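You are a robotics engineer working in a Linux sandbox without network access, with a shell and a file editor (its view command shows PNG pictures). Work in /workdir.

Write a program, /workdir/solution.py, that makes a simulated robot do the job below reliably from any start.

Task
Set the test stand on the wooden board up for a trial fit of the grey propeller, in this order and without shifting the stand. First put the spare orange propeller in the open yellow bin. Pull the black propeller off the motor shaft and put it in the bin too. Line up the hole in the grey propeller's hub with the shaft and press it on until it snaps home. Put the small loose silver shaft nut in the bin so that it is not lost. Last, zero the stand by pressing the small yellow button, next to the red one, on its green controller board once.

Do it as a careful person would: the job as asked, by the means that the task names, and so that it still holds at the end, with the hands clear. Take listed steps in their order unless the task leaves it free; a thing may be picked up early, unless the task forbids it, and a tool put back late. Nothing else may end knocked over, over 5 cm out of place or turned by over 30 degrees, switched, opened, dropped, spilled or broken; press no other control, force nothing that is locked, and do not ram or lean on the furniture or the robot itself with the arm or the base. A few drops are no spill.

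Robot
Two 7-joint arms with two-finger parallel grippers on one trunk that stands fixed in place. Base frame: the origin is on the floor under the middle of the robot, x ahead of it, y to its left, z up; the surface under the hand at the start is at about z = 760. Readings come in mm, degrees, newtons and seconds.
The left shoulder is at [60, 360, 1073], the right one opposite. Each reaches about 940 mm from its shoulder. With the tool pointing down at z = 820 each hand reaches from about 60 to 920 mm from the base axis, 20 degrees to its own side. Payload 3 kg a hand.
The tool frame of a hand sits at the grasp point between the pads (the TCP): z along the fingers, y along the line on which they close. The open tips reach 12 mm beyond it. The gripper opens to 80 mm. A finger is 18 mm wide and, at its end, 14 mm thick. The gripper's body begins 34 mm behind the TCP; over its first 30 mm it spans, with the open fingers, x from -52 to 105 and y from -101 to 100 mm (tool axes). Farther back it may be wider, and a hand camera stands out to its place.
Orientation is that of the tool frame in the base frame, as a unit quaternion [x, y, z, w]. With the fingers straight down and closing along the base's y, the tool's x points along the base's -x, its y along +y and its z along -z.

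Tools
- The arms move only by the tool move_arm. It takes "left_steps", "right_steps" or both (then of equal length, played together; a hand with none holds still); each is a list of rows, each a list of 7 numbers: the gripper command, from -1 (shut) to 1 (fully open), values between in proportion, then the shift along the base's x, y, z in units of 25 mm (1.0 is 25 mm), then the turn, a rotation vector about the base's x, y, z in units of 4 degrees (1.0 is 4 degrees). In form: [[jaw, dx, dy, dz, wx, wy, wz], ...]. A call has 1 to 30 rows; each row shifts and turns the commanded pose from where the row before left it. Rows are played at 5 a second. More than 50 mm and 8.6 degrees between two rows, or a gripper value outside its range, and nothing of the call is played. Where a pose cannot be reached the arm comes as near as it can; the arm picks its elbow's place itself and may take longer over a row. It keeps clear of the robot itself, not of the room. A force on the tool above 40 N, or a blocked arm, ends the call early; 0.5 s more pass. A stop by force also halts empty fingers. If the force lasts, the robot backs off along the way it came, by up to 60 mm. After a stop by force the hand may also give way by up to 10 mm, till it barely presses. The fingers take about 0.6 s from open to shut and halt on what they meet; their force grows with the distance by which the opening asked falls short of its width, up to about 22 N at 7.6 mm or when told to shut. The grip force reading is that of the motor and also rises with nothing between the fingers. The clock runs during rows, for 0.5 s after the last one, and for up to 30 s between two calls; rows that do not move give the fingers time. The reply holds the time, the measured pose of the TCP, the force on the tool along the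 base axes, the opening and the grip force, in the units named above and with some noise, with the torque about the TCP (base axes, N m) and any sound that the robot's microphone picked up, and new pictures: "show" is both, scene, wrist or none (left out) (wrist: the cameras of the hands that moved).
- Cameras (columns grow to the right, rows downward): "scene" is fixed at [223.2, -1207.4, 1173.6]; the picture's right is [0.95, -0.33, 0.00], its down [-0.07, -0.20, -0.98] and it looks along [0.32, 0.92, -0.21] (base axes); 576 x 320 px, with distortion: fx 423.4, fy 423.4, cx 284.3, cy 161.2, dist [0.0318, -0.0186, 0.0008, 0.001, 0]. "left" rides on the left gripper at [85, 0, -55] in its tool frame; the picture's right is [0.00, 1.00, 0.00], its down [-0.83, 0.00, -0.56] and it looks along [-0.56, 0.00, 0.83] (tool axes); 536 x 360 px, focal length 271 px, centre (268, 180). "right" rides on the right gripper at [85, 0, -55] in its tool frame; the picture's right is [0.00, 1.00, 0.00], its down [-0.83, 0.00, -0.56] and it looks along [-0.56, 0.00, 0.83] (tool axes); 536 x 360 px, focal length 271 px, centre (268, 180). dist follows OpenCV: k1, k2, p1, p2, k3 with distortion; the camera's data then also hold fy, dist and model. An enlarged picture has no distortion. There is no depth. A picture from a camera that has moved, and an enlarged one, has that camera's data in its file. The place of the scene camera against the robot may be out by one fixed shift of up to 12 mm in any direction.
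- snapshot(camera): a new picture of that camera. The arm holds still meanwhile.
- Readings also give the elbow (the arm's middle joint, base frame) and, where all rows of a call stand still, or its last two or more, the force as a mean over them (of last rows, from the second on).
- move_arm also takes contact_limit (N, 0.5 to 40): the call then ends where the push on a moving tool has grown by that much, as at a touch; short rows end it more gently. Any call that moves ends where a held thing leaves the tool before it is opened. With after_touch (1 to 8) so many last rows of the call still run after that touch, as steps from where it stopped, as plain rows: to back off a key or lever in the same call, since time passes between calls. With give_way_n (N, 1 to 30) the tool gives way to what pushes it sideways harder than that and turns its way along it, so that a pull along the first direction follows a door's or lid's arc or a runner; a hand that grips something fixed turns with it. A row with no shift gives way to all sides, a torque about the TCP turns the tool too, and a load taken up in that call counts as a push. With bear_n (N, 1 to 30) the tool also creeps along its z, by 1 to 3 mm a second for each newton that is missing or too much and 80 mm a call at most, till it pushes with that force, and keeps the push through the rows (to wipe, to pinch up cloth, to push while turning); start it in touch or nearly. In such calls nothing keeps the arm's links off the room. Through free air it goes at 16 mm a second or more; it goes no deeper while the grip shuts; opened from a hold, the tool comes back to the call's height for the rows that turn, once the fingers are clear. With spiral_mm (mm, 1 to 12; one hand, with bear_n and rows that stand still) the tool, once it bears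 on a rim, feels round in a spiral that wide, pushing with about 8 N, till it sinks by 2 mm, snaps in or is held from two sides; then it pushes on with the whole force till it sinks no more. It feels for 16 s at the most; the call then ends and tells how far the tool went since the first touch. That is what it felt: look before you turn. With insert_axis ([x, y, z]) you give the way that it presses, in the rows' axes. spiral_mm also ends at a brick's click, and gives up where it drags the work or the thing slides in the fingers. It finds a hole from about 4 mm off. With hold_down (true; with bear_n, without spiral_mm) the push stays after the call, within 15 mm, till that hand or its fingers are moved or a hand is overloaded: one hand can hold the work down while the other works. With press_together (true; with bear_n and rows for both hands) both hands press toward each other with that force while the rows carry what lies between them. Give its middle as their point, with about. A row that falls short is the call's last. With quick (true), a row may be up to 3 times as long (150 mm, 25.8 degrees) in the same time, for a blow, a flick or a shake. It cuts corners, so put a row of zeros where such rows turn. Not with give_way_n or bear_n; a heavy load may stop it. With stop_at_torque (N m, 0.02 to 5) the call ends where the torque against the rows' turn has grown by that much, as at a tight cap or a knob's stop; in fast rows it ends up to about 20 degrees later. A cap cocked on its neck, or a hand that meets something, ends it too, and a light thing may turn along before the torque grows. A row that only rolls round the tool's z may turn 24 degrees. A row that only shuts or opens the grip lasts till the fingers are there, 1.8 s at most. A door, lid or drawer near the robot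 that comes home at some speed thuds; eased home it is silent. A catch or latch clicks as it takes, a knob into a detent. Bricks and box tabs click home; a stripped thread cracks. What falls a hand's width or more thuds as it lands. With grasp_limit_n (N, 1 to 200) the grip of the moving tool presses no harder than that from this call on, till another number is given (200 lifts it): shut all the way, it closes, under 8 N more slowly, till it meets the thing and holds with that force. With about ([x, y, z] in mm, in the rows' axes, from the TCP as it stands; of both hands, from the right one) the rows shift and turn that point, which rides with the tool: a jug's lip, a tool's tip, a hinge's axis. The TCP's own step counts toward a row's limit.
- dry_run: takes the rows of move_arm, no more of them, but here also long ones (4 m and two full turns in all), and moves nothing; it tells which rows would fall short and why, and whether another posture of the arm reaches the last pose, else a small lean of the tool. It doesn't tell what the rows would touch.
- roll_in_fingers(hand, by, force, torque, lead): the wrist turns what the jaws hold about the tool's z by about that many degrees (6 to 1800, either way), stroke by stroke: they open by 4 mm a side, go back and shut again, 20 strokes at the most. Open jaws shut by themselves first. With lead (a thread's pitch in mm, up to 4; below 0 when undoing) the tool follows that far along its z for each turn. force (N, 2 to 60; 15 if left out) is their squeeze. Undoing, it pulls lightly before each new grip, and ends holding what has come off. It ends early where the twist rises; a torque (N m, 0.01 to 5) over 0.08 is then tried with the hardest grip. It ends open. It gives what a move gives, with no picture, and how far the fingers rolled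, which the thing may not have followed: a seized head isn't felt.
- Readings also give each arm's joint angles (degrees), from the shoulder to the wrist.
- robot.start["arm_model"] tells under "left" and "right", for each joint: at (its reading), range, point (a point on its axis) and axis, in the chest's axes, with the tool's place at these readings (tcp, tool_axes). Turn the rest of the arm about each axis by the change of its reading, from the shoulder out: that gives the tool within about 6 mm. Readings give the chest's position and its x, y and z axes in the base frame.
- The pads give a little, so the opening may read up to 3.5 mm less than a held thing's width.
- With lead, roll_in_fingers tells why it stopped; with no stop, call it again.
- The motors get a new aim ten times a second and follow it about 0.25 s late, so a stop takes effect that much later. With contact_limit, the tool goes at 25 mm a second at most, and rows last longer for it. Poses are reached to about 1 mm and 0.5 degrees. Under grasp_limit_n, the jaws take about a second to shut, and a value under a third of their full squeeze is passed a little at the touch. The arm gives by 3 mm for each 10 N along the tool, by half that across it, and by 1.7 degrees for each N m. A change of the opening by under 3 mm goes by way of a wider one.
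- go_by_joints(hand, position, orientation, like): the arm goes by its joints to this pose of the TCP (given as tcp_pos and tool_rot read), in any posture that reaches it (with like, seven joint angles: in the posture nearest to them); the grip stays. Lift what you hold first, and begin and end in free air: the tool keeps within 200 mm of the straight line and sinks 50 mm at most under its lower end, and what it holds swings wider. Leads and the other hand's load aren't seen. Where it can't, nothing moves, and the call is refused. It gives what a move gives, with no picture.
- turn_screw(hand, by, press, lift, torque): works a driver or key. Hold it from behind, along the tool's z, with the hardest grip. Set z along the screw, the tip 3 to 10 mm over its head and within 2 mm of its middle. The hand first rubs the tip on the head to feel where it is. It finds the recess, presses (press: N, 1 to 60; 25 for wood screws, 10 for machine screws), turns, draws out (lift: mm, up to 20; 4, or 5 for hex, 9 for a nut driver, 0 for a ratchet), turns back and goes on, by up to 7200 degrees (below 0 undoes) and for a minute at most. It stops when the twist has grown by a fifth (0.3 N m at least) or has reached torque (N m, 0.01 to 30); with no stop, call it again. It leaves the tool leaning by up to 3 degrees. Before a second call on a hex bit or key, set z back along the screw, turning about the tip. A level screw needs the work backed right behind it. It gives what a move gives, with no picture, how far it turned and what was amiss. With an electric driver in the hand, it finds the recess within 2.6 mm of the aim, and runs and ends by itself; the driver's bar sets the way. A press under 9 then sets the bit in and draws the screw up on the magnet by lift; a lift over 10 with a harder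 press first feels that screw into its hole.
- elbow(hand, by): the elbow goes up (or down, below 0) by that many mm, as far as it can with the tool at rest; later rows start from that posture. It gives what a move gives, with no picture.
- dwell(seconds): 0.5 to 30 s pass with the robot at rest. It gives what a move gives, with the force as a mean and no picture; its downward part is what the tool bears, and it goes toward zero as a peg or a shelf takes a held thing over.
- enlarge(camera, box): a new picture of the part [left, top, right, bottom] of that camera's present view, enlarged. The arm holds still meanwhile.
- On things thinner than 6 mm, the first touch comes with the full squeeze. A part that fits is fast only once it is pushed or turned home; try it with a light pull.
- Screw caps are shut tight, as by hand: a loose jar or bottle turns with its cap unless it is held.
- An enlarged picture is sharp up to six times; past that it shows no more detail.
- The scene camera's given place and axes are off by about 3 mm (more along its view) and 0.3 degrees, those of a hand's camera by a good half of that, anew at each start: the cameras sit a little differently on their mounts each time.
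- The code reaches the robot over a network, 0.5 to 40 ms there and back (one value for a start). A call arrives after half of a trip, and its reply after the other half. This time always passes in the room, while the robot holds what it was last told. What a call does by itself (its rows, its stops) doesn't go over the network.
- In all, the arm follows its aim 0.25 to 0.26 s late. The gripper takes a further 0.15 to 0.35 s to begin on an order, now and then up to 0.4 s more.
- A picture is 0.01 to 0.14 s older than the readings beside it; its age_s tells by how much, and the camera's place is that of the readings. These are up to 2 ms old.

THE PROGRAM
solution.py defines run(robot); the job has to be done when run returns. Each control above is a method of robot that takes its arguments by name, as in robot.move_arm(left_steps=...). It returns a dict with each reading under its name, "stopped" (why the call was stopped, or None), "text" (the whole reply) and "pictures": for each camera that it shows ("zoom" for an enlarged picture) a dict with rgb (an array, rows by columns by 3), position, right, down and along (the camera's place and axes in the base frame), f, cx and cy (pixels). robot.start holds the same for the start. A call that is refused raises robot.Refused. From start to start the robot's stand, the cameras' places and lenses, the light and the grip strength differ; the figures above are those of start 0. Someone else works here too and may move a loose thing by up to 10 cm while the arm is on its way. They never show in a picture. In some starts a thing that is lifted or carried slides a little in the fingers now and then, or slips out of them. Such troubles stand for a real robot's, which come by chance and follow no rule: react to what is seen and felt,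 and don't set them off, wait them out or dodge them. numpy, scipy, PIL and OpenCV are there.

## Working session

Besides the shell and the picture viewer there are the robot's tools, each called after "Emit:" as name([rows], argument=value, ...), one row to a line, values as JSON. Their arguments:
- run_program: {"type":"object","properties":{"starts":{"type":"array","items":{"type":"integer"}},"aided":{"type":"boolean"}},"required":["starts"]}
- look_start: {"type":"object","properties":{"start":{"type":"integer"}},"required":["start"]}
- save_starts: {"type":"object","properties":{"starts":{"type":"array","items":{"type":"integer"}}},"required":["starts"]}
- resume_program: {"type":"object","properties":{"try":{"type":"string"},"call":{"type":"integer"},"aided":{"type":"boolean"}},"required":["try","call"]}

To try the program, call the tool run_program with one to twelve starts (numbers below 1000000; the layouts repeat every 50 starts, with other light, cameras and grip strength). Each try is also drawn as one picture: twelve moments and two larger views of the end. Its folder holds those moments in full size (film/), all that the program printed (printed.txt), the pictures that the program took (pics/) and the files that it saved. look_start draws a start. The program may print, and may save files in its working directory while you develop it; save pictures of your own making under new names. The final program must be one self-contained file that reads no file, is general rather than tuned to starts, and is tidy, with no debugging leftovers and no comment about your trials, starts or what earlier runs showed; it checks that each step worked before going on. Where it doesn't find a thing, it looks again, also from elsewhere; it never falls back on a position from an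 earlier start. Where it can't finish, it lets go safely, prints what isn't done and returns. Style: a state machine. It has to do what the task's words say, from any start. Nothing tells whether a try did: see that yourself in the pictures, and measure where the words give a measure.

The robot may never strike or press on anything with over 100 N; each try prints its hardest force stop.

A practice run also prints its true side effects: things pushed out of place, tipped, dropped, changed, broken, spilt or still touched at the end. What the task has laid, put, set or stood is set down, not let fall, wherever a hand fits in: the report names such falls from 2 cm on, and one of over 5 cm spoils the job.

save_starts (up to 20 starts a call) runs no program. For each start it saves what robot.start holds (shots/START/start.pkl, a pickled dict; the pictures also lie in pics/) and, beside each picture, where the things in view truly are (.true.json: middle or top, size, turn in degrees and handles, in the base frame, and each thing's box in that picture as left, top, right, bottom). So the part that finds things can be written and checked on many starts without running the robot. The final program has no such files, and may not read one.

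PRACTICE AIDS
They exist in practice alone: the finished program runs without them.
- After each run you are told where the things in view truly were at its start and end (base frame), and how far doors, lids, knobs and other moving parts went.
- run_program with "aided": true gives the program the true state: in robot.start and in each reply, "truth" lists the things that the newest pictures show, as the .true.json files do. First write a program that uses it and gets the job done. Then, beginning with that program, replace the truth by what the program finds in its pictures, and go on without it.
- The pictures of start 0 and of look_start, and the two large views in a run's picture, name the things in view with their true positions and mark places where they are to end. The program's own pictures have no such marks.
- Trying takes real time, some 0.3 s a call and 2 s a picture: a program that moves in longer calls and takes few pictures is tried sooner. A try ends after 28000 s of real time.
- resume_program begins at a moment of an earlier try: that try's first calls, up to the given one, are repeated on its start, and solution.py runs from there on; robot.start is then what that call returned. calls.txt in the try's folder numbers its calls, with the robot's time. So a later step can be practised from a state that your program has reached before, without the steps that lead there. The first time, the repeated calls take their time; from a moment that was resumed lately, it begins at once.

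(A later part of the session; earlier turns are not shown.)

Emit:
run_program(starts=[107,108,109,110,111,112,113,114,115,116,117,118])

```text
start 107: the program ran to its end; ended at 310 s after 176 calls; force stops 0; side effects: black propeller was let fall 4 cm into its place; picture: runs/051_start107/film.png
truly, at the start (base frame, mm): orange propeller middle [500.0, -220.0, 765.0], turned -90.0 degrees; parts bin middle [500.0, 230.0, 822.0], turned -90.0 degrees; motor bell middle [777.0, -63.0, 874.0], turned to 0.0 degrees (shut 0.0, open 360.0); black propeller middle [761.0, -47.0, 874.0], turned -134.0 degrees; spinner nut middle [593.0, -120.0, 765.0], turned -90.0 degrees; pliers middle [735.0, 267.0, 768.0], turned -8.0 degrees; plug adapter middle [731.0, 396.0, 764.0], turned -75.0 degrees; grey propeller middle [530.0, 0.0, 765.0], turned 0.0 degrees
truly, at the end (base frame, mm): orange propeller middle [508.0, 227.0, 772.0], turned 24.0 degrees; parts bin middle [499.0, 229.0, 822.0], turned -90.0 degrees; motor bell middle [777.0, -63.0, 874.0], turned to -3.1 degrees (shut 0.0, open 360.0); black propeller middle [487.0, 240.0, 769.0], turned 162.0 degrees; spinner nut middle [498.0, 290.0, 769.0], turned 161.0 degrees; zero button middle [861.0, -183.0, 785.0], slid to -0.0 (shut 0.0, open 1.0); marker pen middle [410.0, -400.0, 769.0], turned -90.0 degrees; 4 mm hex key middle [680.0, -415.0, 762.0], turned -70.0 degrees; small battery middle [735.0, -530.0, 778.0], turned 178.0 degrees; cell key middle [719.0, -662.0, 783.0], slid to -0.0 (shut 0.0, open 2.0); cell checker middle [732.0, -661.0, 773.0], turned -82.0 degrees; plug adapter middle [731.0, 396.0, 764.0], turned -75.0 degrees
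truly, parts that move: motor bell turns from 0 (shut) to 360 (open) degrees: 0 at the start, -3.1 to 0 on the way, -3.1 at the end; cell key slides from 0 (shut) to 2 (open) mm: -0 at the start, -0 to -0 on the way, -0 at the end; zero button slides from 0 (shut) to 1 (open) mm: -0 at the start, -0 to -0 on the way, -0 at the end; record button slides from 0 (shut) to 1 (open) mm: -0 at the start, -0 to -0 on the way, -0 at the end
All steps are done.

start 108: the program ran to its end; ended at 296 s after 163 calls; force stops 0; side effects: none; picture: runs/051_start108/film.png
truly, at the start (base frame, mm): orange propeller middle [550.0, -270.0, 765.0], turned -90.0 degrees; parts bin middle [550.0, 180.0, 822.0], turned -90.0 degrees; motor bell middle [827.0, -113.0, 874.0], turned to 0.0 degrees (shut 0.0, open 360.0); black propeller middle [811.0, -97.0, 874.0], turned -134.0 degrees; spinner nut middle [643.0, -170.0, 765.0], turned -90.0 degrees; marker pen middle [460.0, -450.0, 769.0], turned -90.0 degrees
truly, at the end (base frame, mm): orange propeller middle [562.0, 191.0, 772.0], turned 24.0 degrees; parts bin middle [549.0, 180.0, 822.0], turned -90.0 degrees; motor bell middle [827.0, -113.0, 874.0], turned to -0.3 degrees (shut 0.0, open 360.0); black propeller middle [533.0, 192.0, 772.0], turned 172.0 degrees; spinner nut middle [555.0, 240.0, 769.0], turned 180.0 degrees; zero button middle [911.0, -233.0, 785.0], slid to -0.0 (shut 0.0, open 1.0); marker pen middle [460.0, -450.0, 769.0], turned -90.0 degrees; 4 mm hex key middle [730.0, -465.0, 762.0], turned -70.0 degrees; solder reel middle [755.0, 635.0, 779.0], turned -90.0 degrees; small battery middle [785.0, -580.0, 778.0], turned 178.0 degrees
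truly, parts that move: motor bell turns from 0 (shut) to 360 (open) degrees: 0 at the start, -0.3 to 0 on the way, -0.3 at the end; zero button slides from 0 (shut) to 1 (open) mm: -0 at the start, -0 to -0 on the way, -0 at the end; record button slides from 0 (shut) to 1 (open) mm: -0 at the start, -0 to -0 on the way, -0 at the end
All steps are done.

start 109: the program ran to its end; ended at 418 s after 242 calls; force stops 0; side effects: orange propeller was let fall 4 cm into its place; picture: runs/051_start109/film.png
truly, at the start (base frame, mm): orange propeller middle [450.0, -220.0, 765.0], turned -90.0 degrees; parts bin middle [450.0, 230.0, 822.0], turned -90.0 degrees; motor bell middle [727.0, -63.0, 874.0], turned to 0.0 degrees (shut 0.0, open 360.0); black propeller middle [711.0, -47.0, 874.0], turned -134.0 degrees; spinner nut middle [543.0, -120.0, 765.0], turned -90.0 degrees; pliers middle [685.0, 267.0, 768.0], turned -8.0 degrees; big battery middle [730.0, -180.0, 781.0], turned 148.0 degrees; 4 mm hex key middle [630.0, -415.0, 762.0], turned -70.0 degrees; plug adapter middle [681.0, 396.0, 764.0], turned -75.0 degrees
truly, at the end (base frame, mm): orange propeller middle [465.0, 224.0, 769.0], turned -154.0 degrees; parts bin middle [450.0, 230.0, 822.0], turned -90.0 degrees; motor bell middle [727.0, -63.0, 874.0], turned to 2.8 degrees (shut 0.0, open 360.0); black propeller middle [440.0, 232.0, 769.0], turned 164.0 degrees; spinner nut middle [448.0, 292.0, 769.0], turned 180.0 degrees; zero button middle [810.0, -183.0, 785.0], slid to -0.0 (shut 0.0, open 1.0); marker pen middle [360.0, -400.0, 769.0], turned -90.0 degrees; 4 mm hex key middle [630.0, -415.0, 762.0], turned -70.0 degrees; small battery middle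 [685.0, -530.0, 778.0], turned 178.0 degrees; cell key middle [669.0, -662.0, 783.0], slid to -0.0 (shut 0.0, open 2.0); cell checker middle [682.0, -661.0, 773.0], turned -82.0 degrees; plug adapter middle [681.0, 396.0, 764.0], turned -75.0 degrees; battery lead middle [778.0, -556.0, 774.0]; battery lead middle [779.0, -549.0, 774.0]
truly, parts that move: motor bell turns from 0 (shut) to 360 (open) degrees: 0 at the start, -0.3 to 2.8 on the way, 2.8 at the end; cell key slides from 0 (shut) to 2 (open) mm: -0 at the start, -0 to -0 on the way, -0 at the end; zero button slides from 0 (shut) to 1 (open) mm: -0 at the start, -0 to -0 on the way, -0 at the end; record button slides from 0 (shut) to 1 (open) mm: -0 at the start, -0 to -0 on the way, -0 at the end
hand_over: the orange propeller slipped out of the fingers
lay_in_bin: the orange propeller slipped out of the fingers
All steps are done.

start 110: the program ran to its end; ended at 323 s after 185 calls; force stops 0; side effects: none; picture: runs/051_start110/film.png
truly, at the start (base frame, mm): orange propeller middle [500.0, -270.0, 765.0], turned -90.0 degrees; parts bin middle [500.0, 180.0, 822.0], turned -90.0 degrees; motor bell middle [777.0, -113.0, 874.0], turned to 0.0 degrees (shut 0.0, open 360.0); black propeller middle [761.0, -97.0, 874.0], turned -134.0 degrees; spinner nut middle [593.0, -170.0, 765.0], turned -90.0 degrees; pliers middle [735.0, 217.0, 768.0], turned -8.0 degrees; grey propeller middle [530.0, -50.0, 765.0], turned 0.0 degrees; marker pen middle [410.0, -450.0, 769.0], turned -90.0 degrees; plug adapter middle [731.0, 347.0, 764.0], turned -75.0 degrees; 4 mm hex key middle [680.0, -465.0, 762.0], turned -70.0 degrees
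truly, at the end (base frame, mm): orange propeller middle [520.0, 169.0, 769.0], turned 31.0 degrees; parts bin middle [499.0, 180.0, 822.0], turned -90.0 degrees; motor bell middle [777.0, -113.0, 874.0], turned to -7.2 degrees (shut 0.0, open 360.0); black propeller middle [483.0, 192.0, 772.0], turned -136.0 degrees; spinner nut middle [495.0, 237.0, 769.0], turned -179.0 degrees; zero button middle [861.0, -233.0, 785.0], slid to -0.0 (shut 0.0, open 1.0); marker pen middle [410.0, -450.0, 769.0], turned -90.0 degrees; 4 mm hex key middle [680.0, -465.0, 762.0], turned -70.0 degrees; small battery middle [735.0, -580.0, 778.0], turned 178.0 degrees; cell key middle [719.0, -712.0, 783.0], slid to -0.0 (shut 0.0, open 2.0); cell checker middle [732.0, -710.0, 773.0], turned -82.0 degrees
truly, parts that move: motor bell turns from 0 (shut) to 360 (open) degrees: 0 at the start, -7.2 to 0 on the way, -7.2 at the end; cell key slides from 0 (shut) to 2 (open) mm: -0 at the start, -0 to -0 on the way, -0 at the end; zero button slides from 0 (shut) to 1 (open) mm: -0 at the start, -0 to -0 on the way, -0 at the end; record button slides from 0 (shut) to 1 (open) mm: -0 at the start, -0 to -0 on the way, -0 at the end
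All steps are done.

start 111: the program ran to its end; ended at 291 s after 167 calls; force stops 0; side effects: none; picture: runs/051_start111/film.png
truly, at the start (base frame, mm): orange propeller middle [550.0, -220.0, 765.0], turned -90.0 degrees; parts bin middle [550.0, 230.0, 822.0], turned -90.0 degrees; motor bell middle [827.0, -63.0, 874.0], turned to 0.0 degrees (shut 0.0, open 360.0); black propeller middle [811.0, -47.0, 874.0], turned -134.0 degrees; spinner nut middle [643.0, -120.0, 765.0], turned -90.0 degrees; grey propeller middle [580.0, 0.0, 765.0], turned 0.0 degrees; marker pen middle [460.0, -400.0, 769.0], turned -90.0 degrees; pliers middle [785.0, 267.0, 768.0], turned -8.0 degrees
truly, at the end (base frame, mm): orange propeller middle [574.0, 221.0, 769.0], turned 40.0 degrees; parts bin middle [548.0, 229.0, 822.0], turned -90.0 degrees; motor bell middle [827.0, -63.0, 874.0], turned to -1.8 degrees (shut 0.0, open 360.0); black propeller middle [538.0, 255.0, 769.0], turned -114.0 degrees; spinner nut middle [550.0, 292.0, 769.0], turned 175.0 degrees; zero button middle [910.0, -183.0, 785.0], slid to -0.0 (shut 0.0, open 1.0); marker pen middle [460.0, -400.0, 769.0], turned -90.0 degrees; 4 mm hex key middle [730.0, -415.0, 762.0], turned -70.0 degrees; small battery middle [785.0, -530.0, 778.0], turned 178.0 degrees; cell key middle [769.0, -662.0, 783.0], slid to -0.0 (shut 0.0, open 2.0)
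truly, parts that move: motor bell turns from 0 (shut) to 360 (open) degrees: 0 at the start, -1.8 to 0 on the way, -1.8 at the end; cell key slides from 0 (shut) to 2 (open) mm: -0 at the start, -0 to -0 on the way, -0 at the end; zero button slides from 0 (shut) to 1 (open) mm: -0 at the start, -0 to -0 on the way, -0 at the end; record button slides from 0 (shut) to 1 (open) mm: -0 at the start, -0 to -0 on the way, -0 at the end
All steps are done.

start 112: the program ran to its end; ended at 320 s after 184 calls; force stops 0; side effects: orange propeller was let fall 4 cm into its place; picture: runs/051_start112/film.png
truly, at the start (base frame, mm): orange propeller middle [550.0, -270.0, 765.0], turned -90.0 degrees; parts bin middle [550.0, 180.0, 822.0], turned -90.0 degrees; motor bell middle [827.0, -113.0, 874.0], turned to 0.0 degrees (shut 0.0, open 360.0); black propeller middle [811.0, -97.0, 874.0], turned -134.0 degrees; spinner nut middle [643.0, -170.0, 765.0], turned -90.0 degrees; grey propeller middle [580.0, -50.0, 765.0], turned 0.0 degrees; marker pen middle [460.0, -450.0, 769.0], turned -90.0 degrees; pliers middle [785.0, 217.0, 768.0], turned -8.0 degrees
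truly, at the end (base frame, mm): orange propeller middle [572.0, 168.0, 769.0], turned 34.0 degrees; parts bin middle [550.0, 180.0, 822.0], turned -90.0 degrees; motor bell middle [827.0, -113.0, 874.0], turned to 0.2 degrees (shut 0.0, open 360.0); black propeller middle [541.0, 189.0, 769.0], turned 162.0 degrees; spinner nut middle [554.0, 240.0, 769.0], turned 178.0 degrees; zero button middle [910.0, -233.0, 785.0], slid to -0.0 (shut 0.0, open 1.0); marker pen middle [460.0, -450.0, 769.0], turned -90.0 degrees; 4 mm hex key middle [730.0, -465.0, 762.0], turned -70.0 degrees; small battery middle [785.0, -580.0, 778.0], turned 178.0 degrees
truly, parts that move: motor bell turns from 0 (shut) to 360 (open) degrees: 0 at the start, -0.1 to 0.2 on the way, 0.2 at the end; zero button slides from 0 (shut) to 1 (open) mm: -0 at the start, -0 to -0 on the way, -0 at the end; record button slides from 0 (shut) to 1 (open) mm: -0 at the start, -0 to -0 on the way, -0 at the end
All steps are done.

start 113: the program ran to its end; ended at 339 s after 199 calls; force stops 0; side effects: black propeller was let fall 5 cm into its place; picture: runs/051_start113/film.png
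truly, at the start (base frame, mm): orange propeller middle [450.0, -220.0, 765.0], turned -90.0 degrees; parts bin middle [450.0, 230.0, 822.0], turned -90.0 degrees; motor bell middle [727.0, -63.0, 874.0], turned to 0.0 degrees (shut 0.0, open 360.0); black propeller middle [711.0, -47.0, 874.0], turned -134.0 degrees; spinner nut middle [543.0, -120.0, 765.0], turned -90.0 degrees; pliers middle [685.0, 267.0, 768.0], turned -8.0 degrees; marker pen middle [360.0, -400.0, 769.0], turned -90.0 degrees
truly, at the end (base frame, mm): orange propeller middle [473.0, 215.0, 769.0], turned 29.0 degrees; parts bin middle [449.0, 229.0, 822.0], turned -90.0 degrees; motor bell middle [727.0, -63.0, 874.0], turned to 9.5 degrees (shut 0.0, open 360.0); black propeller middle [439.0, 233.0, 769.0], turned 161.0 degrees; spinner nut middle [444.0, 291.0, 769.0], turned -172.0 degrees; zero button middle [810.0, -183.0, 785.0], slid to -0.0 (shut 0.0, open 1.0); marker pen middle [360.0, -400.0, 769.0], turned -90.0 degrees; 4 mm hex key middle [630.0, -415.0, 762.0], turned -70.0 degrees; small battery middle [685.0, -530.0, 778.0], turned 178.0 degrees; cell key middle [669.0, -662.0, 783.0], slid to -0.0 (shut 0.0, open 2.0); solder reel middle [655.0, 685.0, 779.0], turned -90.0 degrees; cell checker middle [682.0, -661.0, 773.0], turned -82.0 degrees; plug adapter middle [681.0, 396.0, 764.0], turned -75.0 degrees; battery lead middle [778.0, -556.0, 774.0]; battery lead middle [779.0, -549.0, 774.0]
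truly, parts that move: motor bell turns from 0 (shut) to 360 (open) degrees: 0 at the start, 0 to 9.5 on the way, 9.5 at the end; cell key slides from 0 (shut) to 2 (open) mm: -0 at the start, -0 to -0 on the way, -0 at the end; zero button slides from 0 (shut) to 1 (open) mm: -0 at the start, -0 to -0 on the way, -0 at the end; record button slides from 0 (shut) to 1 (open) mm: -0 at the start, -0 to -0 on the way, -0 at the end
fetch_propeller: the fingers missed the orange propeller
All steps are done.

start 114: the program ran to its end; ended at 315 s after 179 calls; force stops 0; side effects: orange propeller was let fall 4 cm into its place; picture: runs/051_start114/film.png
truly, at the start (base frame, mm): orange propeller middle [500.0, -270.0, 765.0], turned -90.0 degrees; parts bin middle [500.0, 180.0, 822.0], turned -90.0 degrees; motor bell middle [777.0, -113.0, 874.0], turned to 0.0 degrees (shut 0.0, open 360.0); black propeller middle [761.0, -97.0, 874.0], turned -134.0 degrees; spinner nut middle [593.0, -170.0, 765.0], turned -90.0 degrees; pliers middle [735.0, 217.0, 768.0], turned -8.0 degrees; grey propeller middle [530.0, -50.0, 765.0], turned 0.0 degrees; plug adapter middle [731.0, 347.0, 764.0], turned -75.0 degrees
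truly, at the end (base frame, mm): orange propeller middle [520.0, 168.0, 769.0], turned 34.0 degrees; parts bin middle [500.0, 179.0, 822.0], turned -90.0 degrees; motor bell middle [777.0, -113.0, 874.0], turned to 8.0 degrees (shut 0.0, open 360.0); black propeller middle [496.0, 181.0, 769.0], turned 154.0 degrees; spinner nut middle [497.0, 240.0, 769.0], turned -172.0 degrees; zero button middle [861.0, -232.0, 785.0], slid to -0.0 (shut 0.0, open 1.0); marker pen middle [410.0, -450.0, 769.0], turned -90.0 degrees; 4 mm hex key middle [680.0, -465.0, 762.0], turned -70.0 degrees; solder reel middle [705.0, 635.0, 779.0], turned -90.0 degrees; small battery middle [735.0, -580.0, 778.0], turned 178.0 degrees; cell key middle [719.0, -712.0, 783.0], slid to -0.0 (shut 0.0, open 2.0); cell checker middle [732.0, -710.0, 773.0], turned -82.0 degrees
truly, parts that move: motor bell turns from 0 (shut) to 360 (open) degrees: 0 at the start, -0.4 to 9.3 on the way, 8 at the end; cell key slides from 0 (shut) to 2 (open) mm: -0 at the start, -0 to -0 on the way, -0 at the end; zero button slides from 0 (shut) to 1 (open) mm: -0 at the start, -0 to -0 on the way, -0 at the end; record button slides from 0 (shut) to 1 (open) mm: -0 at the start, -0 to -0 on the way, -0 at the end
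All steps are done.

start 115: the program ran to its end; ended at 311 s after 180 calls; force stops 0; side effects: none; picture: runs/051_start115/film.png
truly, at the start (base frame, mm): orange propeller middle [500.0, -220.0, 765.0], turned -90.0 degrees; parts bin middle [500.0, 230.0, 822.0], turned -90.0 degrees; motor bell middle [777.0, -63.0, 874.0], turned to 0.0 degrees (shut 0.0, open 360.0); black propeller middle [761.0, -47.0, 874.0], turned -134.0 degrees; spinner nut middle [593.0, -120.0, 765.0], turned -90.0 degrees; 4 mm hex key middle [680.0, -415.0, 762.0], turned -70.0 degrees; marker pen middle [410.0, -400.0, 769.0], turned -90.0 degrees; small battery middle [735.0, -530.0, 778.0], turned 178.0 degrees; pliers middle [735.0, 267.0, 768.0], turned -8.0 degrees; logger's USB plug middle [807.0, -399.0, 764.0], turned 96.0 degrees; big battery middle [780.0, -180.0, 781.0], turned 148.0 degrees
truly, at the end (base frame, mm): orange propeller middle [518.0, 237.0, 772.0], turned 26.0 degrees; parts bin middle [500.0, 230.0, 822.0], turned -90.0 degrees; motor bell middle [777.0, -63.0, 874.0], turned to -0.1 degrees (shut 0.0, open 360.0); black propeller middle [485.0, 243.0, 769.0], turned 166.0 degrees; spinner nut middle [500.0, 290.0, 769.0], turned -180.0 degrees; zero button middle [860.0, -183.0, 785.0], slid to -0.0 (shut 0.0, open 1.0); marker pen middle [410.0, -400.0, 769.0], turned -90.0 degrees; 4 mm hex key middle [680.0, -415.0, 762.0], turned -70.0 degrees; small battery middle [735.0, -530.0, 778.0], turned 178.0 degrees; cell key middle [719.0, -662.0, 783.0], slid to -0.0 (shut 0.0, open 2.0); cell checker middle [732.0, -660.0, 773.0], turned -82.0 degrees; plug adapter middle [731.0, 397.0, 764.0], turned -75.0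 degrees
truly, parts that move: motor bell turns from 0 (shut) to 360 (open) degrees: 0 at the start, -0.1 to 0 on the way, -0.1 at the end; cell key slides from 0 (shut) to 2 (open) mm: -0 at the start, -0 to -0 on the way, -0 at the end; zero button slides from 0 (shut) to 1 (open) mm: -0 at the start, -0 to -0 on the way, -0 at the end; record button slides from 0 (shut) to 1 (open) mm: -0 at the start, -0 to -0 on the way, -0 at the end
All steps are done.

start 116: the program ran to its end; ended at 341 s after 194 calls; force stops 0; side effects: orange propeller was let fall 4 cm into its place; black propeller was let fall 4 cm into its place; picture: runs/051_start116/film.png
truly, at the start (base frame, mm): orange propeller middle [550.0, -270.0, 765.0], turned -90.0 degrees; parts bin middle [550.0, 180.0, 822.0], turned -90.0 degrees; motor bell middle [827.0, -113.0, 874.0], turned to 0.0 degrees (shut 0.0, open 360.0); black propeller middle [811.0, -97.0, 874.0], turned -134.0 degrees; spinner nut middle [643.0, -170.0, 765.0], turned -90.0 degrees; pliers middle [785.0, 217.0, 768.0], turned -8.0 degrees; plug adapter middle [781.0, 347.0, 764.0], turned -75.0 degrees; marker pen middle [460.0, -450.0, 769.0], turned -90.0 degrees; grey propeller middle [580.0, -50.0, 765.0], turned 0.0 degrees
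truly, at the end (base frame, mm): orange propeller middle [571.0, 164.0, 769.0], turned 17.0 degrees; parts bin middle [550.0, 180.0, 822.0], turned -90.0 degrees; motor bell middle [827.0, -113.0, 874.0], turned to 24.7 degrees (shut 0.0, open 360.0); black propeller middle [539.0, 184.0, 769.0], turned 161.0 degrees; spinner nut middle [550.0, 242.0, 769.0], turned 180.0 degrees; zero button middle [910.0, -233.0, 785.0], slid to -0.0 (shut 0.0, open 1.0); marker pen middle [460.0, -450.0, 769.0], turned -90.0 degrees; 4 mm hex key middle [730.0, -465.0, 762.0], turned -70.0 degrees; solder reel middle [755.0, 635.0, 779.0], turned -90.0 degrees; small battery middle [785.0, -580.0, 778.0], turned 178.0 degrees
truly, parts that move: motor bell turns from 0 (shut) to 360 (open) degrees: 0 at the start, -0.2 to 24.7 on the way, 24.7 at the end; zero button slides from 0 (shut) to 1 (open) mm: -0 at the start, -0 to -0 on the way, -0 at the end; record button slides from 0 (shut) to 1 (open) mm: -0 at the start, -0 to -0 on the way, -0 at the end
All steps are done.

start 117: the program ran to its end; ended at 301 s after 178 calls; force stops 0; side effects: orange propeller was let fall 4 cm into its place; picture: runs/051_start117/film.png
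truly, at the start (base frame, mm): orange propeller middle [450.0, -220.0, 765.0], turned -90.0 degrees; parts bin middle [450.0, 230.0, 822.0], turned -90.0 degrees; motor bell middle [727.0, -63.0, 874.0], turned to 0.0 degrees (shut 0.0, open 360.0); black propeller middle [711.0, -47.0, 874.0], turned -134.0 degrees; spinner nut middle [543.0, -120.0, 765.0], turned -90.0 degrees; pliers middle [685.0, 267.0, 768.0], turned -8.0 degrees; grey propeller middle [480.0, 0.0, 765.0], turned 0.0 degrees; plug adapter middle [681.0, 396.0, 764.0], turned -75.0 degrees; module plug middle [783.0, -31.0, 773.0], turned 106.0 degrees; motor wire middle [830.0, -22.0, 796.0]; motor wire middle [830.0, -18.0, 792.0]; sleeved power module middle [824.0, 12.0, 773.0], turned 161.0 degrees; module lead middle [807.0, -21.0, 774.0]; motor wire middle [833.0, -26.0, 796.0]; taped harness middle [831.0, -40.0, 794.0]
truly, at the end (base frame, mm): orange propeller middle [469.0, 216.0, 769.0], turned 25.0 degrees; parts bin middle [450.0, 230.0, 822.0], turned -90.0 degrees; motor bell middle [727.0, -63.0, 874.0], turned to 17.1 degrees (shut 0.0, open 360.0); black propeller middle [440.0, 234.0, 769.0], turned 160.0 degrees; spinner nut middle [448.0, 289.0, 769.0], turned 175.0 degrees; zero button middle [810.0, -183.0, 785.0], slid to -0.0 (shut 0.0, open 1.0); marker pen middle [360.0, -400.0, 769.0], turned -90.0 degrees; 4 mm hex key middle [630.0, -415.0, 762.0], turned -70.0 degrees; small battery middle [685.0, -530.0, 778.0], turned 178.0 degrees; cell key middle [669.0, -662.0, 783.0], slid to -0.0 (shut 0.0, open 2.0); cell checker middle [682.0, -661.0, 773.0], turned -82.0 degrees; plug adapter middle [681.0, 396.0, 764.0], turned -75.0 degrees; battery lead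 middle [778.0, -556.0, 774.0]; battery lead middle [779.0, -549.0, 774.0]
truly, parts that move: motor bell turns from 0 (shut) to 360 (open) degrees: 0 at the start, -0.4 to 17.1 on the way, 17.1 at the end; cell key slides from 0 (shut) to 2 (open) mm: -0 at the start, -0 to -0 on the way, -0 at the end; zero button slides from 0 (shut) to 1 (open) mm: -0 at the start, -0 to -0 on the way, -0 at the end; record button slides from 0 (shut) to 1 (open) mm: -0 at the start, -0 to -0 on the way, -0 at the end
All steps are done.

start 118: the program ran to its end; ended at 302 s after 178 calls; force stops 0; side effects: none; picture: runs/051_start118/film.png
truly, at the start (base frame, mm): orange propeller middle [500.0, -270.0, 765.0], turned -90.0 degrees; parts bin middle [500.0, 180.0, 822.0], turned -90.0 degrees; motor bell middle [777.0, -113.0, 874.0], turned to 0.0 degrees (shut 0.0, open 360.0); black propeller middle [761.0, -97.0, 874.0], turned -134.0 degrees; spinner nut middle [593.0, -170.0, 765.0], turned -90.0 degrees; pliers middle [735.0, 217.0, 768.0], turned -8.0 degrees; plug adapter middle [731.0, 346.0, 764.0], turned -75.0 degrees; grey propeller middle [530.0, -50.0, 765.0], turned 0.0 degrees
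truly, at the end (base frame, mm): orange propeller middle [522.0, 170.0, 769.0], turned 37.0 degrees; parts bin middle [500.0, 180.0, 822.0], turned -90.0 degrees; motor bell middle [777.0, -113.0, 874.0], turned to -0.1 degrees (shut 0.0, open 360.0); black propeller middle [492.0, 184.0, 769.0], turned 156.0 degrees; spinner nut middle [494.0, 241.0, 769.0], turned -178.0 degrees; zero button middle [860.0, -233.0, 785.0], slid to -0.0 (shut 0.0, open 1.0); marker pen middle [410.0, -450.0, 769.0], turned -90.0 degrees; 4 mm hex key middle [680.0, -465.0, 762.0], turned -70.0 degrees; small battery middle [735.0, -580.0, 778.0], turned 178.0 degrees; small screw middle [733.0, -491.0, 762.0], turned -70.0 degrees; cell key middle [719.0, -712.0, 783.0], slid to -0.0 (shut 0.0, open 2.0); small screw middle [758.0, -513.0, 762.0], turned 40.0 degrees; cell checker middle [732.0, -711.0, 773.0], turned -82.0 degrees; small screw middle [770.0, -487.0, 762.0], turned -15.0 degrees
truly, parts that move: motor bell turns from 0 (shut) to 360 (open) degrees: 0 at the start, -0.1 to 0 on the way, -0.1 at the end; cell key slides from 0 (shut) to 2 (open) mm: -0 at the start, -0 to -0 on the way, -0 at the end; zero button slides from 0 (shut) to 1 (open) mm: -0 at the start, -0 to -0 on the way, -0 at the end; record button slides from 0 (shut) to 1 (open) mm: -0 at the start, -0 to -0 on the way, -0 at the end
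All steps are done.
```

```bash
cd /workdir; for s in 107 108 113 116 117; do echo == $s; awk '/>>>> lay_in_bin/{f=1} />>>> check_bin/{f=0} f' runs/051_start$s/log.txt | grep "limit" | sed 's/J \[[^]]*\]//' | cut -c1-130; done; grep -h "^level" runs/051*/log.txt | tr '\n' ' '; grep -B12 -A3 "TROUBLE" runs/051_start113/log.txt | sed 's/J \[[^]]*\]//' | cut -c1-150
```

```text
== 107
106 left 21 [558.1 250.2 908.7] F [-0.3  0.6 -0.3] w 0.9    {'contact_limit': 8}
109 left 12 [557.7 250.4 855.9] F [2.1 0.7 2.2] w 1.0    {'contact_limit': 8}
111 left 4 [557.  249.9 854.6] F [-0.4  1.1 -0.3] w 14.1    {'grasp_limit_n': 200}
166 right 21 [417.9 194.6 912.8] F [ 0.7 -0.2 -1.3] w 0.9    {'contact_limit': 8}
170 right 13 [421.5 195.7 855.1] F [0.2 0.1 0.3] w 1.0    {'contact_limit': 8}
171 right 4 [421.2 195.3 854.9] F [-0.1  0.1  0. ] w 14.1    {'grasp_limit_n': 200}
== 108
106 left 21 [609.9 203.  910.3] F [ 0.4  0.5 -0.4] w 1.2    {'contact_limit': 8}
109 left 12 [610.5 203.2 856. ] F [ 1.9 -0.6  1.5] w 1.3    {'contact_limit': 8}
111 left 4 [610.4 203.4 854.9] F [ 0.6 -0.7  0.6] w 14.4    {'grasp_limit_n': 200}
163 right 21 [471.4 146.3 909.6] F [-0.3  1.1  0.2] w 1.1    {'contact_limit': 8}
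166 right 12 [471.1 146.1 855.2] F [-1.3  0.3  1.3] w 1.1    {'contact_limit': 8}
168 right 4 [471.3 146.1 855.2] F [0.  0.2 0.2] w 13.7    {'grasp_limit_n': 200}
== 113
125 left 22 [508.1 253.4 909.7] F [ 0.2 -0.1  0.1] w 1.7    {'contact_limit': 8}
128 left 12 [509.6 252.7 855.3] F [0.5 0.3 2.1] w 1.7    {'contact_limit': 8}
130 left 4 [509.3 252.9 854.3] F [-0.7 -0.5 -0.3] w 14.6    {'grasp_limit_n': 200}
184 right 21 [373.6 196.9 910.5] F [-0.5 -0.8 -0.1] w 1.1    {'contact_limit': 8}
188 right 12 [372.7 196.3 855.9] F [0.5 0.1 0.1] w 1.1    {'contact_limit': 8}
189 right 4 [373.2 196.5 855.7] F [-0.1  0.4 -0.5] w 14.0    {'grasp_limit_n': 200}
== 116
114 left 21 [609.2 202.4 910.8] F [ 0.9 -0.5  0.5] w 1.2    {'contact_limit': 8}
116 left 12 [609.3 201.4 855.8] F [ 1.2 -0.1  1. ] w 1.5    {'contact_limit': 8}
118 left 4 [608.8 201.2 855.6] F [ 0.5  1.  -0.3] w 14.6    {'grasp_limit_n': 200}
170 right 21 [469.1 146.8 909.9] F [-0.9  0.4  0.1] w 1.2    {'contact_limit': 8}
173 right 12 [469.4 147.  855.1] F [0.9 0.4 0.4] w 1.2    {'contact_limit': 8}
174 right 4 [469.3 147.  855.1] F [-0.5  0.  -0.2] w 14.3    {'grasp_limit_n': 200}
== 117
103 left 21 [510.4 251.8 911.5] F [ 0.1  0.3 -0.3] w 1.3    {'contact_limit': 8}
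106 left 12 [510.6 251.  856.1] F [-0.3  0.4  1.5] w 1.3    {'contact_limit': 8}
108 left 4 [510.6 251.  856.2] F [0.9 1.1 0.5] w 14.3    {'grasp_limit_n': 200}
162 right 21 [372.8 195.1 910.3] F [-0.4 -0.6 -0.1] w 1.0    {'contact_limit': 8}
165 right 12 [373.6 195.5 855.9] F [-0.5  1.   1. ] w 1.0    {'contact_limit': 8}
167 right 4 [373.5 195.6 855.5] F [-1.2 -0.1  0.1] w 13.9    {'grasp_limit_n': 200}
level 880.0 level 880.0 level 880.0 level 880.0 level 880.0 level 880.0 level 880.0 level 880.0 level 880.0 level 880.0 level 880.0 level 860.0 motor Sighting(place=array([712. , -47.3, 874. ]), along=array([-0.7,  0.7,  0. ]), score=0.7547900676727295)
>>>> fetch_propeller
49 right 25 [ 491.4 -221.1  923.1] F [0.4 0.1 0.4] w 80.0    
close look Sighting(place=array([ 450.7, -220. ,  766. ]), along=array([0., 1., 0.]), score=np.float64(0.7636680648969073))
55 right 23 [ 447.9 -219.   822.3] F [-0.9 -1.1 -0.4] w 32.0    
near Sighting(place=array([ 453.9, -216.5,  766. ]), along=array([0., 1., 0.]), score=np.float64(0.7430631497938367))
56 right 4 [ 454.6 -214.   783.3] F [ 0.3 -0.4 -0.2] w 32.0    
57 right 2 [ 454.4 -214.1  784.2] F [-0.3 -0.3 -0.6] w 32.0    
59 right 13 [ 454.3 -214.1  778.8] F [-0.5 -0.5  2.1] w 32.0   stopped in row 6 (right hand): the force on the tool changed by as much as was asked; t
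60 right 2 [ 454.7 -215.3  779. ] F [-0.5  0.3 -0.1] w 32.0    
60 right 2 [ 453.9 -214.   779.3] F [ 0.7 -0.1 -0.5] w 31.8    
62 right 4 [ 454.  -213.9  779.3] F [0.1 0.5 0.5] w 0.0    {'grasp_limit_n': 200}
TROUBLE the fingers missed the orange propeller
>>>> recover
64 right 4 [ 453.9 -213.9  779.3] F [-0.1 -0.1  0.7] w 24.1    {'grasp_limit_n': 200}
66 right 5 [ 454.5 -200.9  799.9] F [-0.2 -0.2 -0.5] w 24.1    
```

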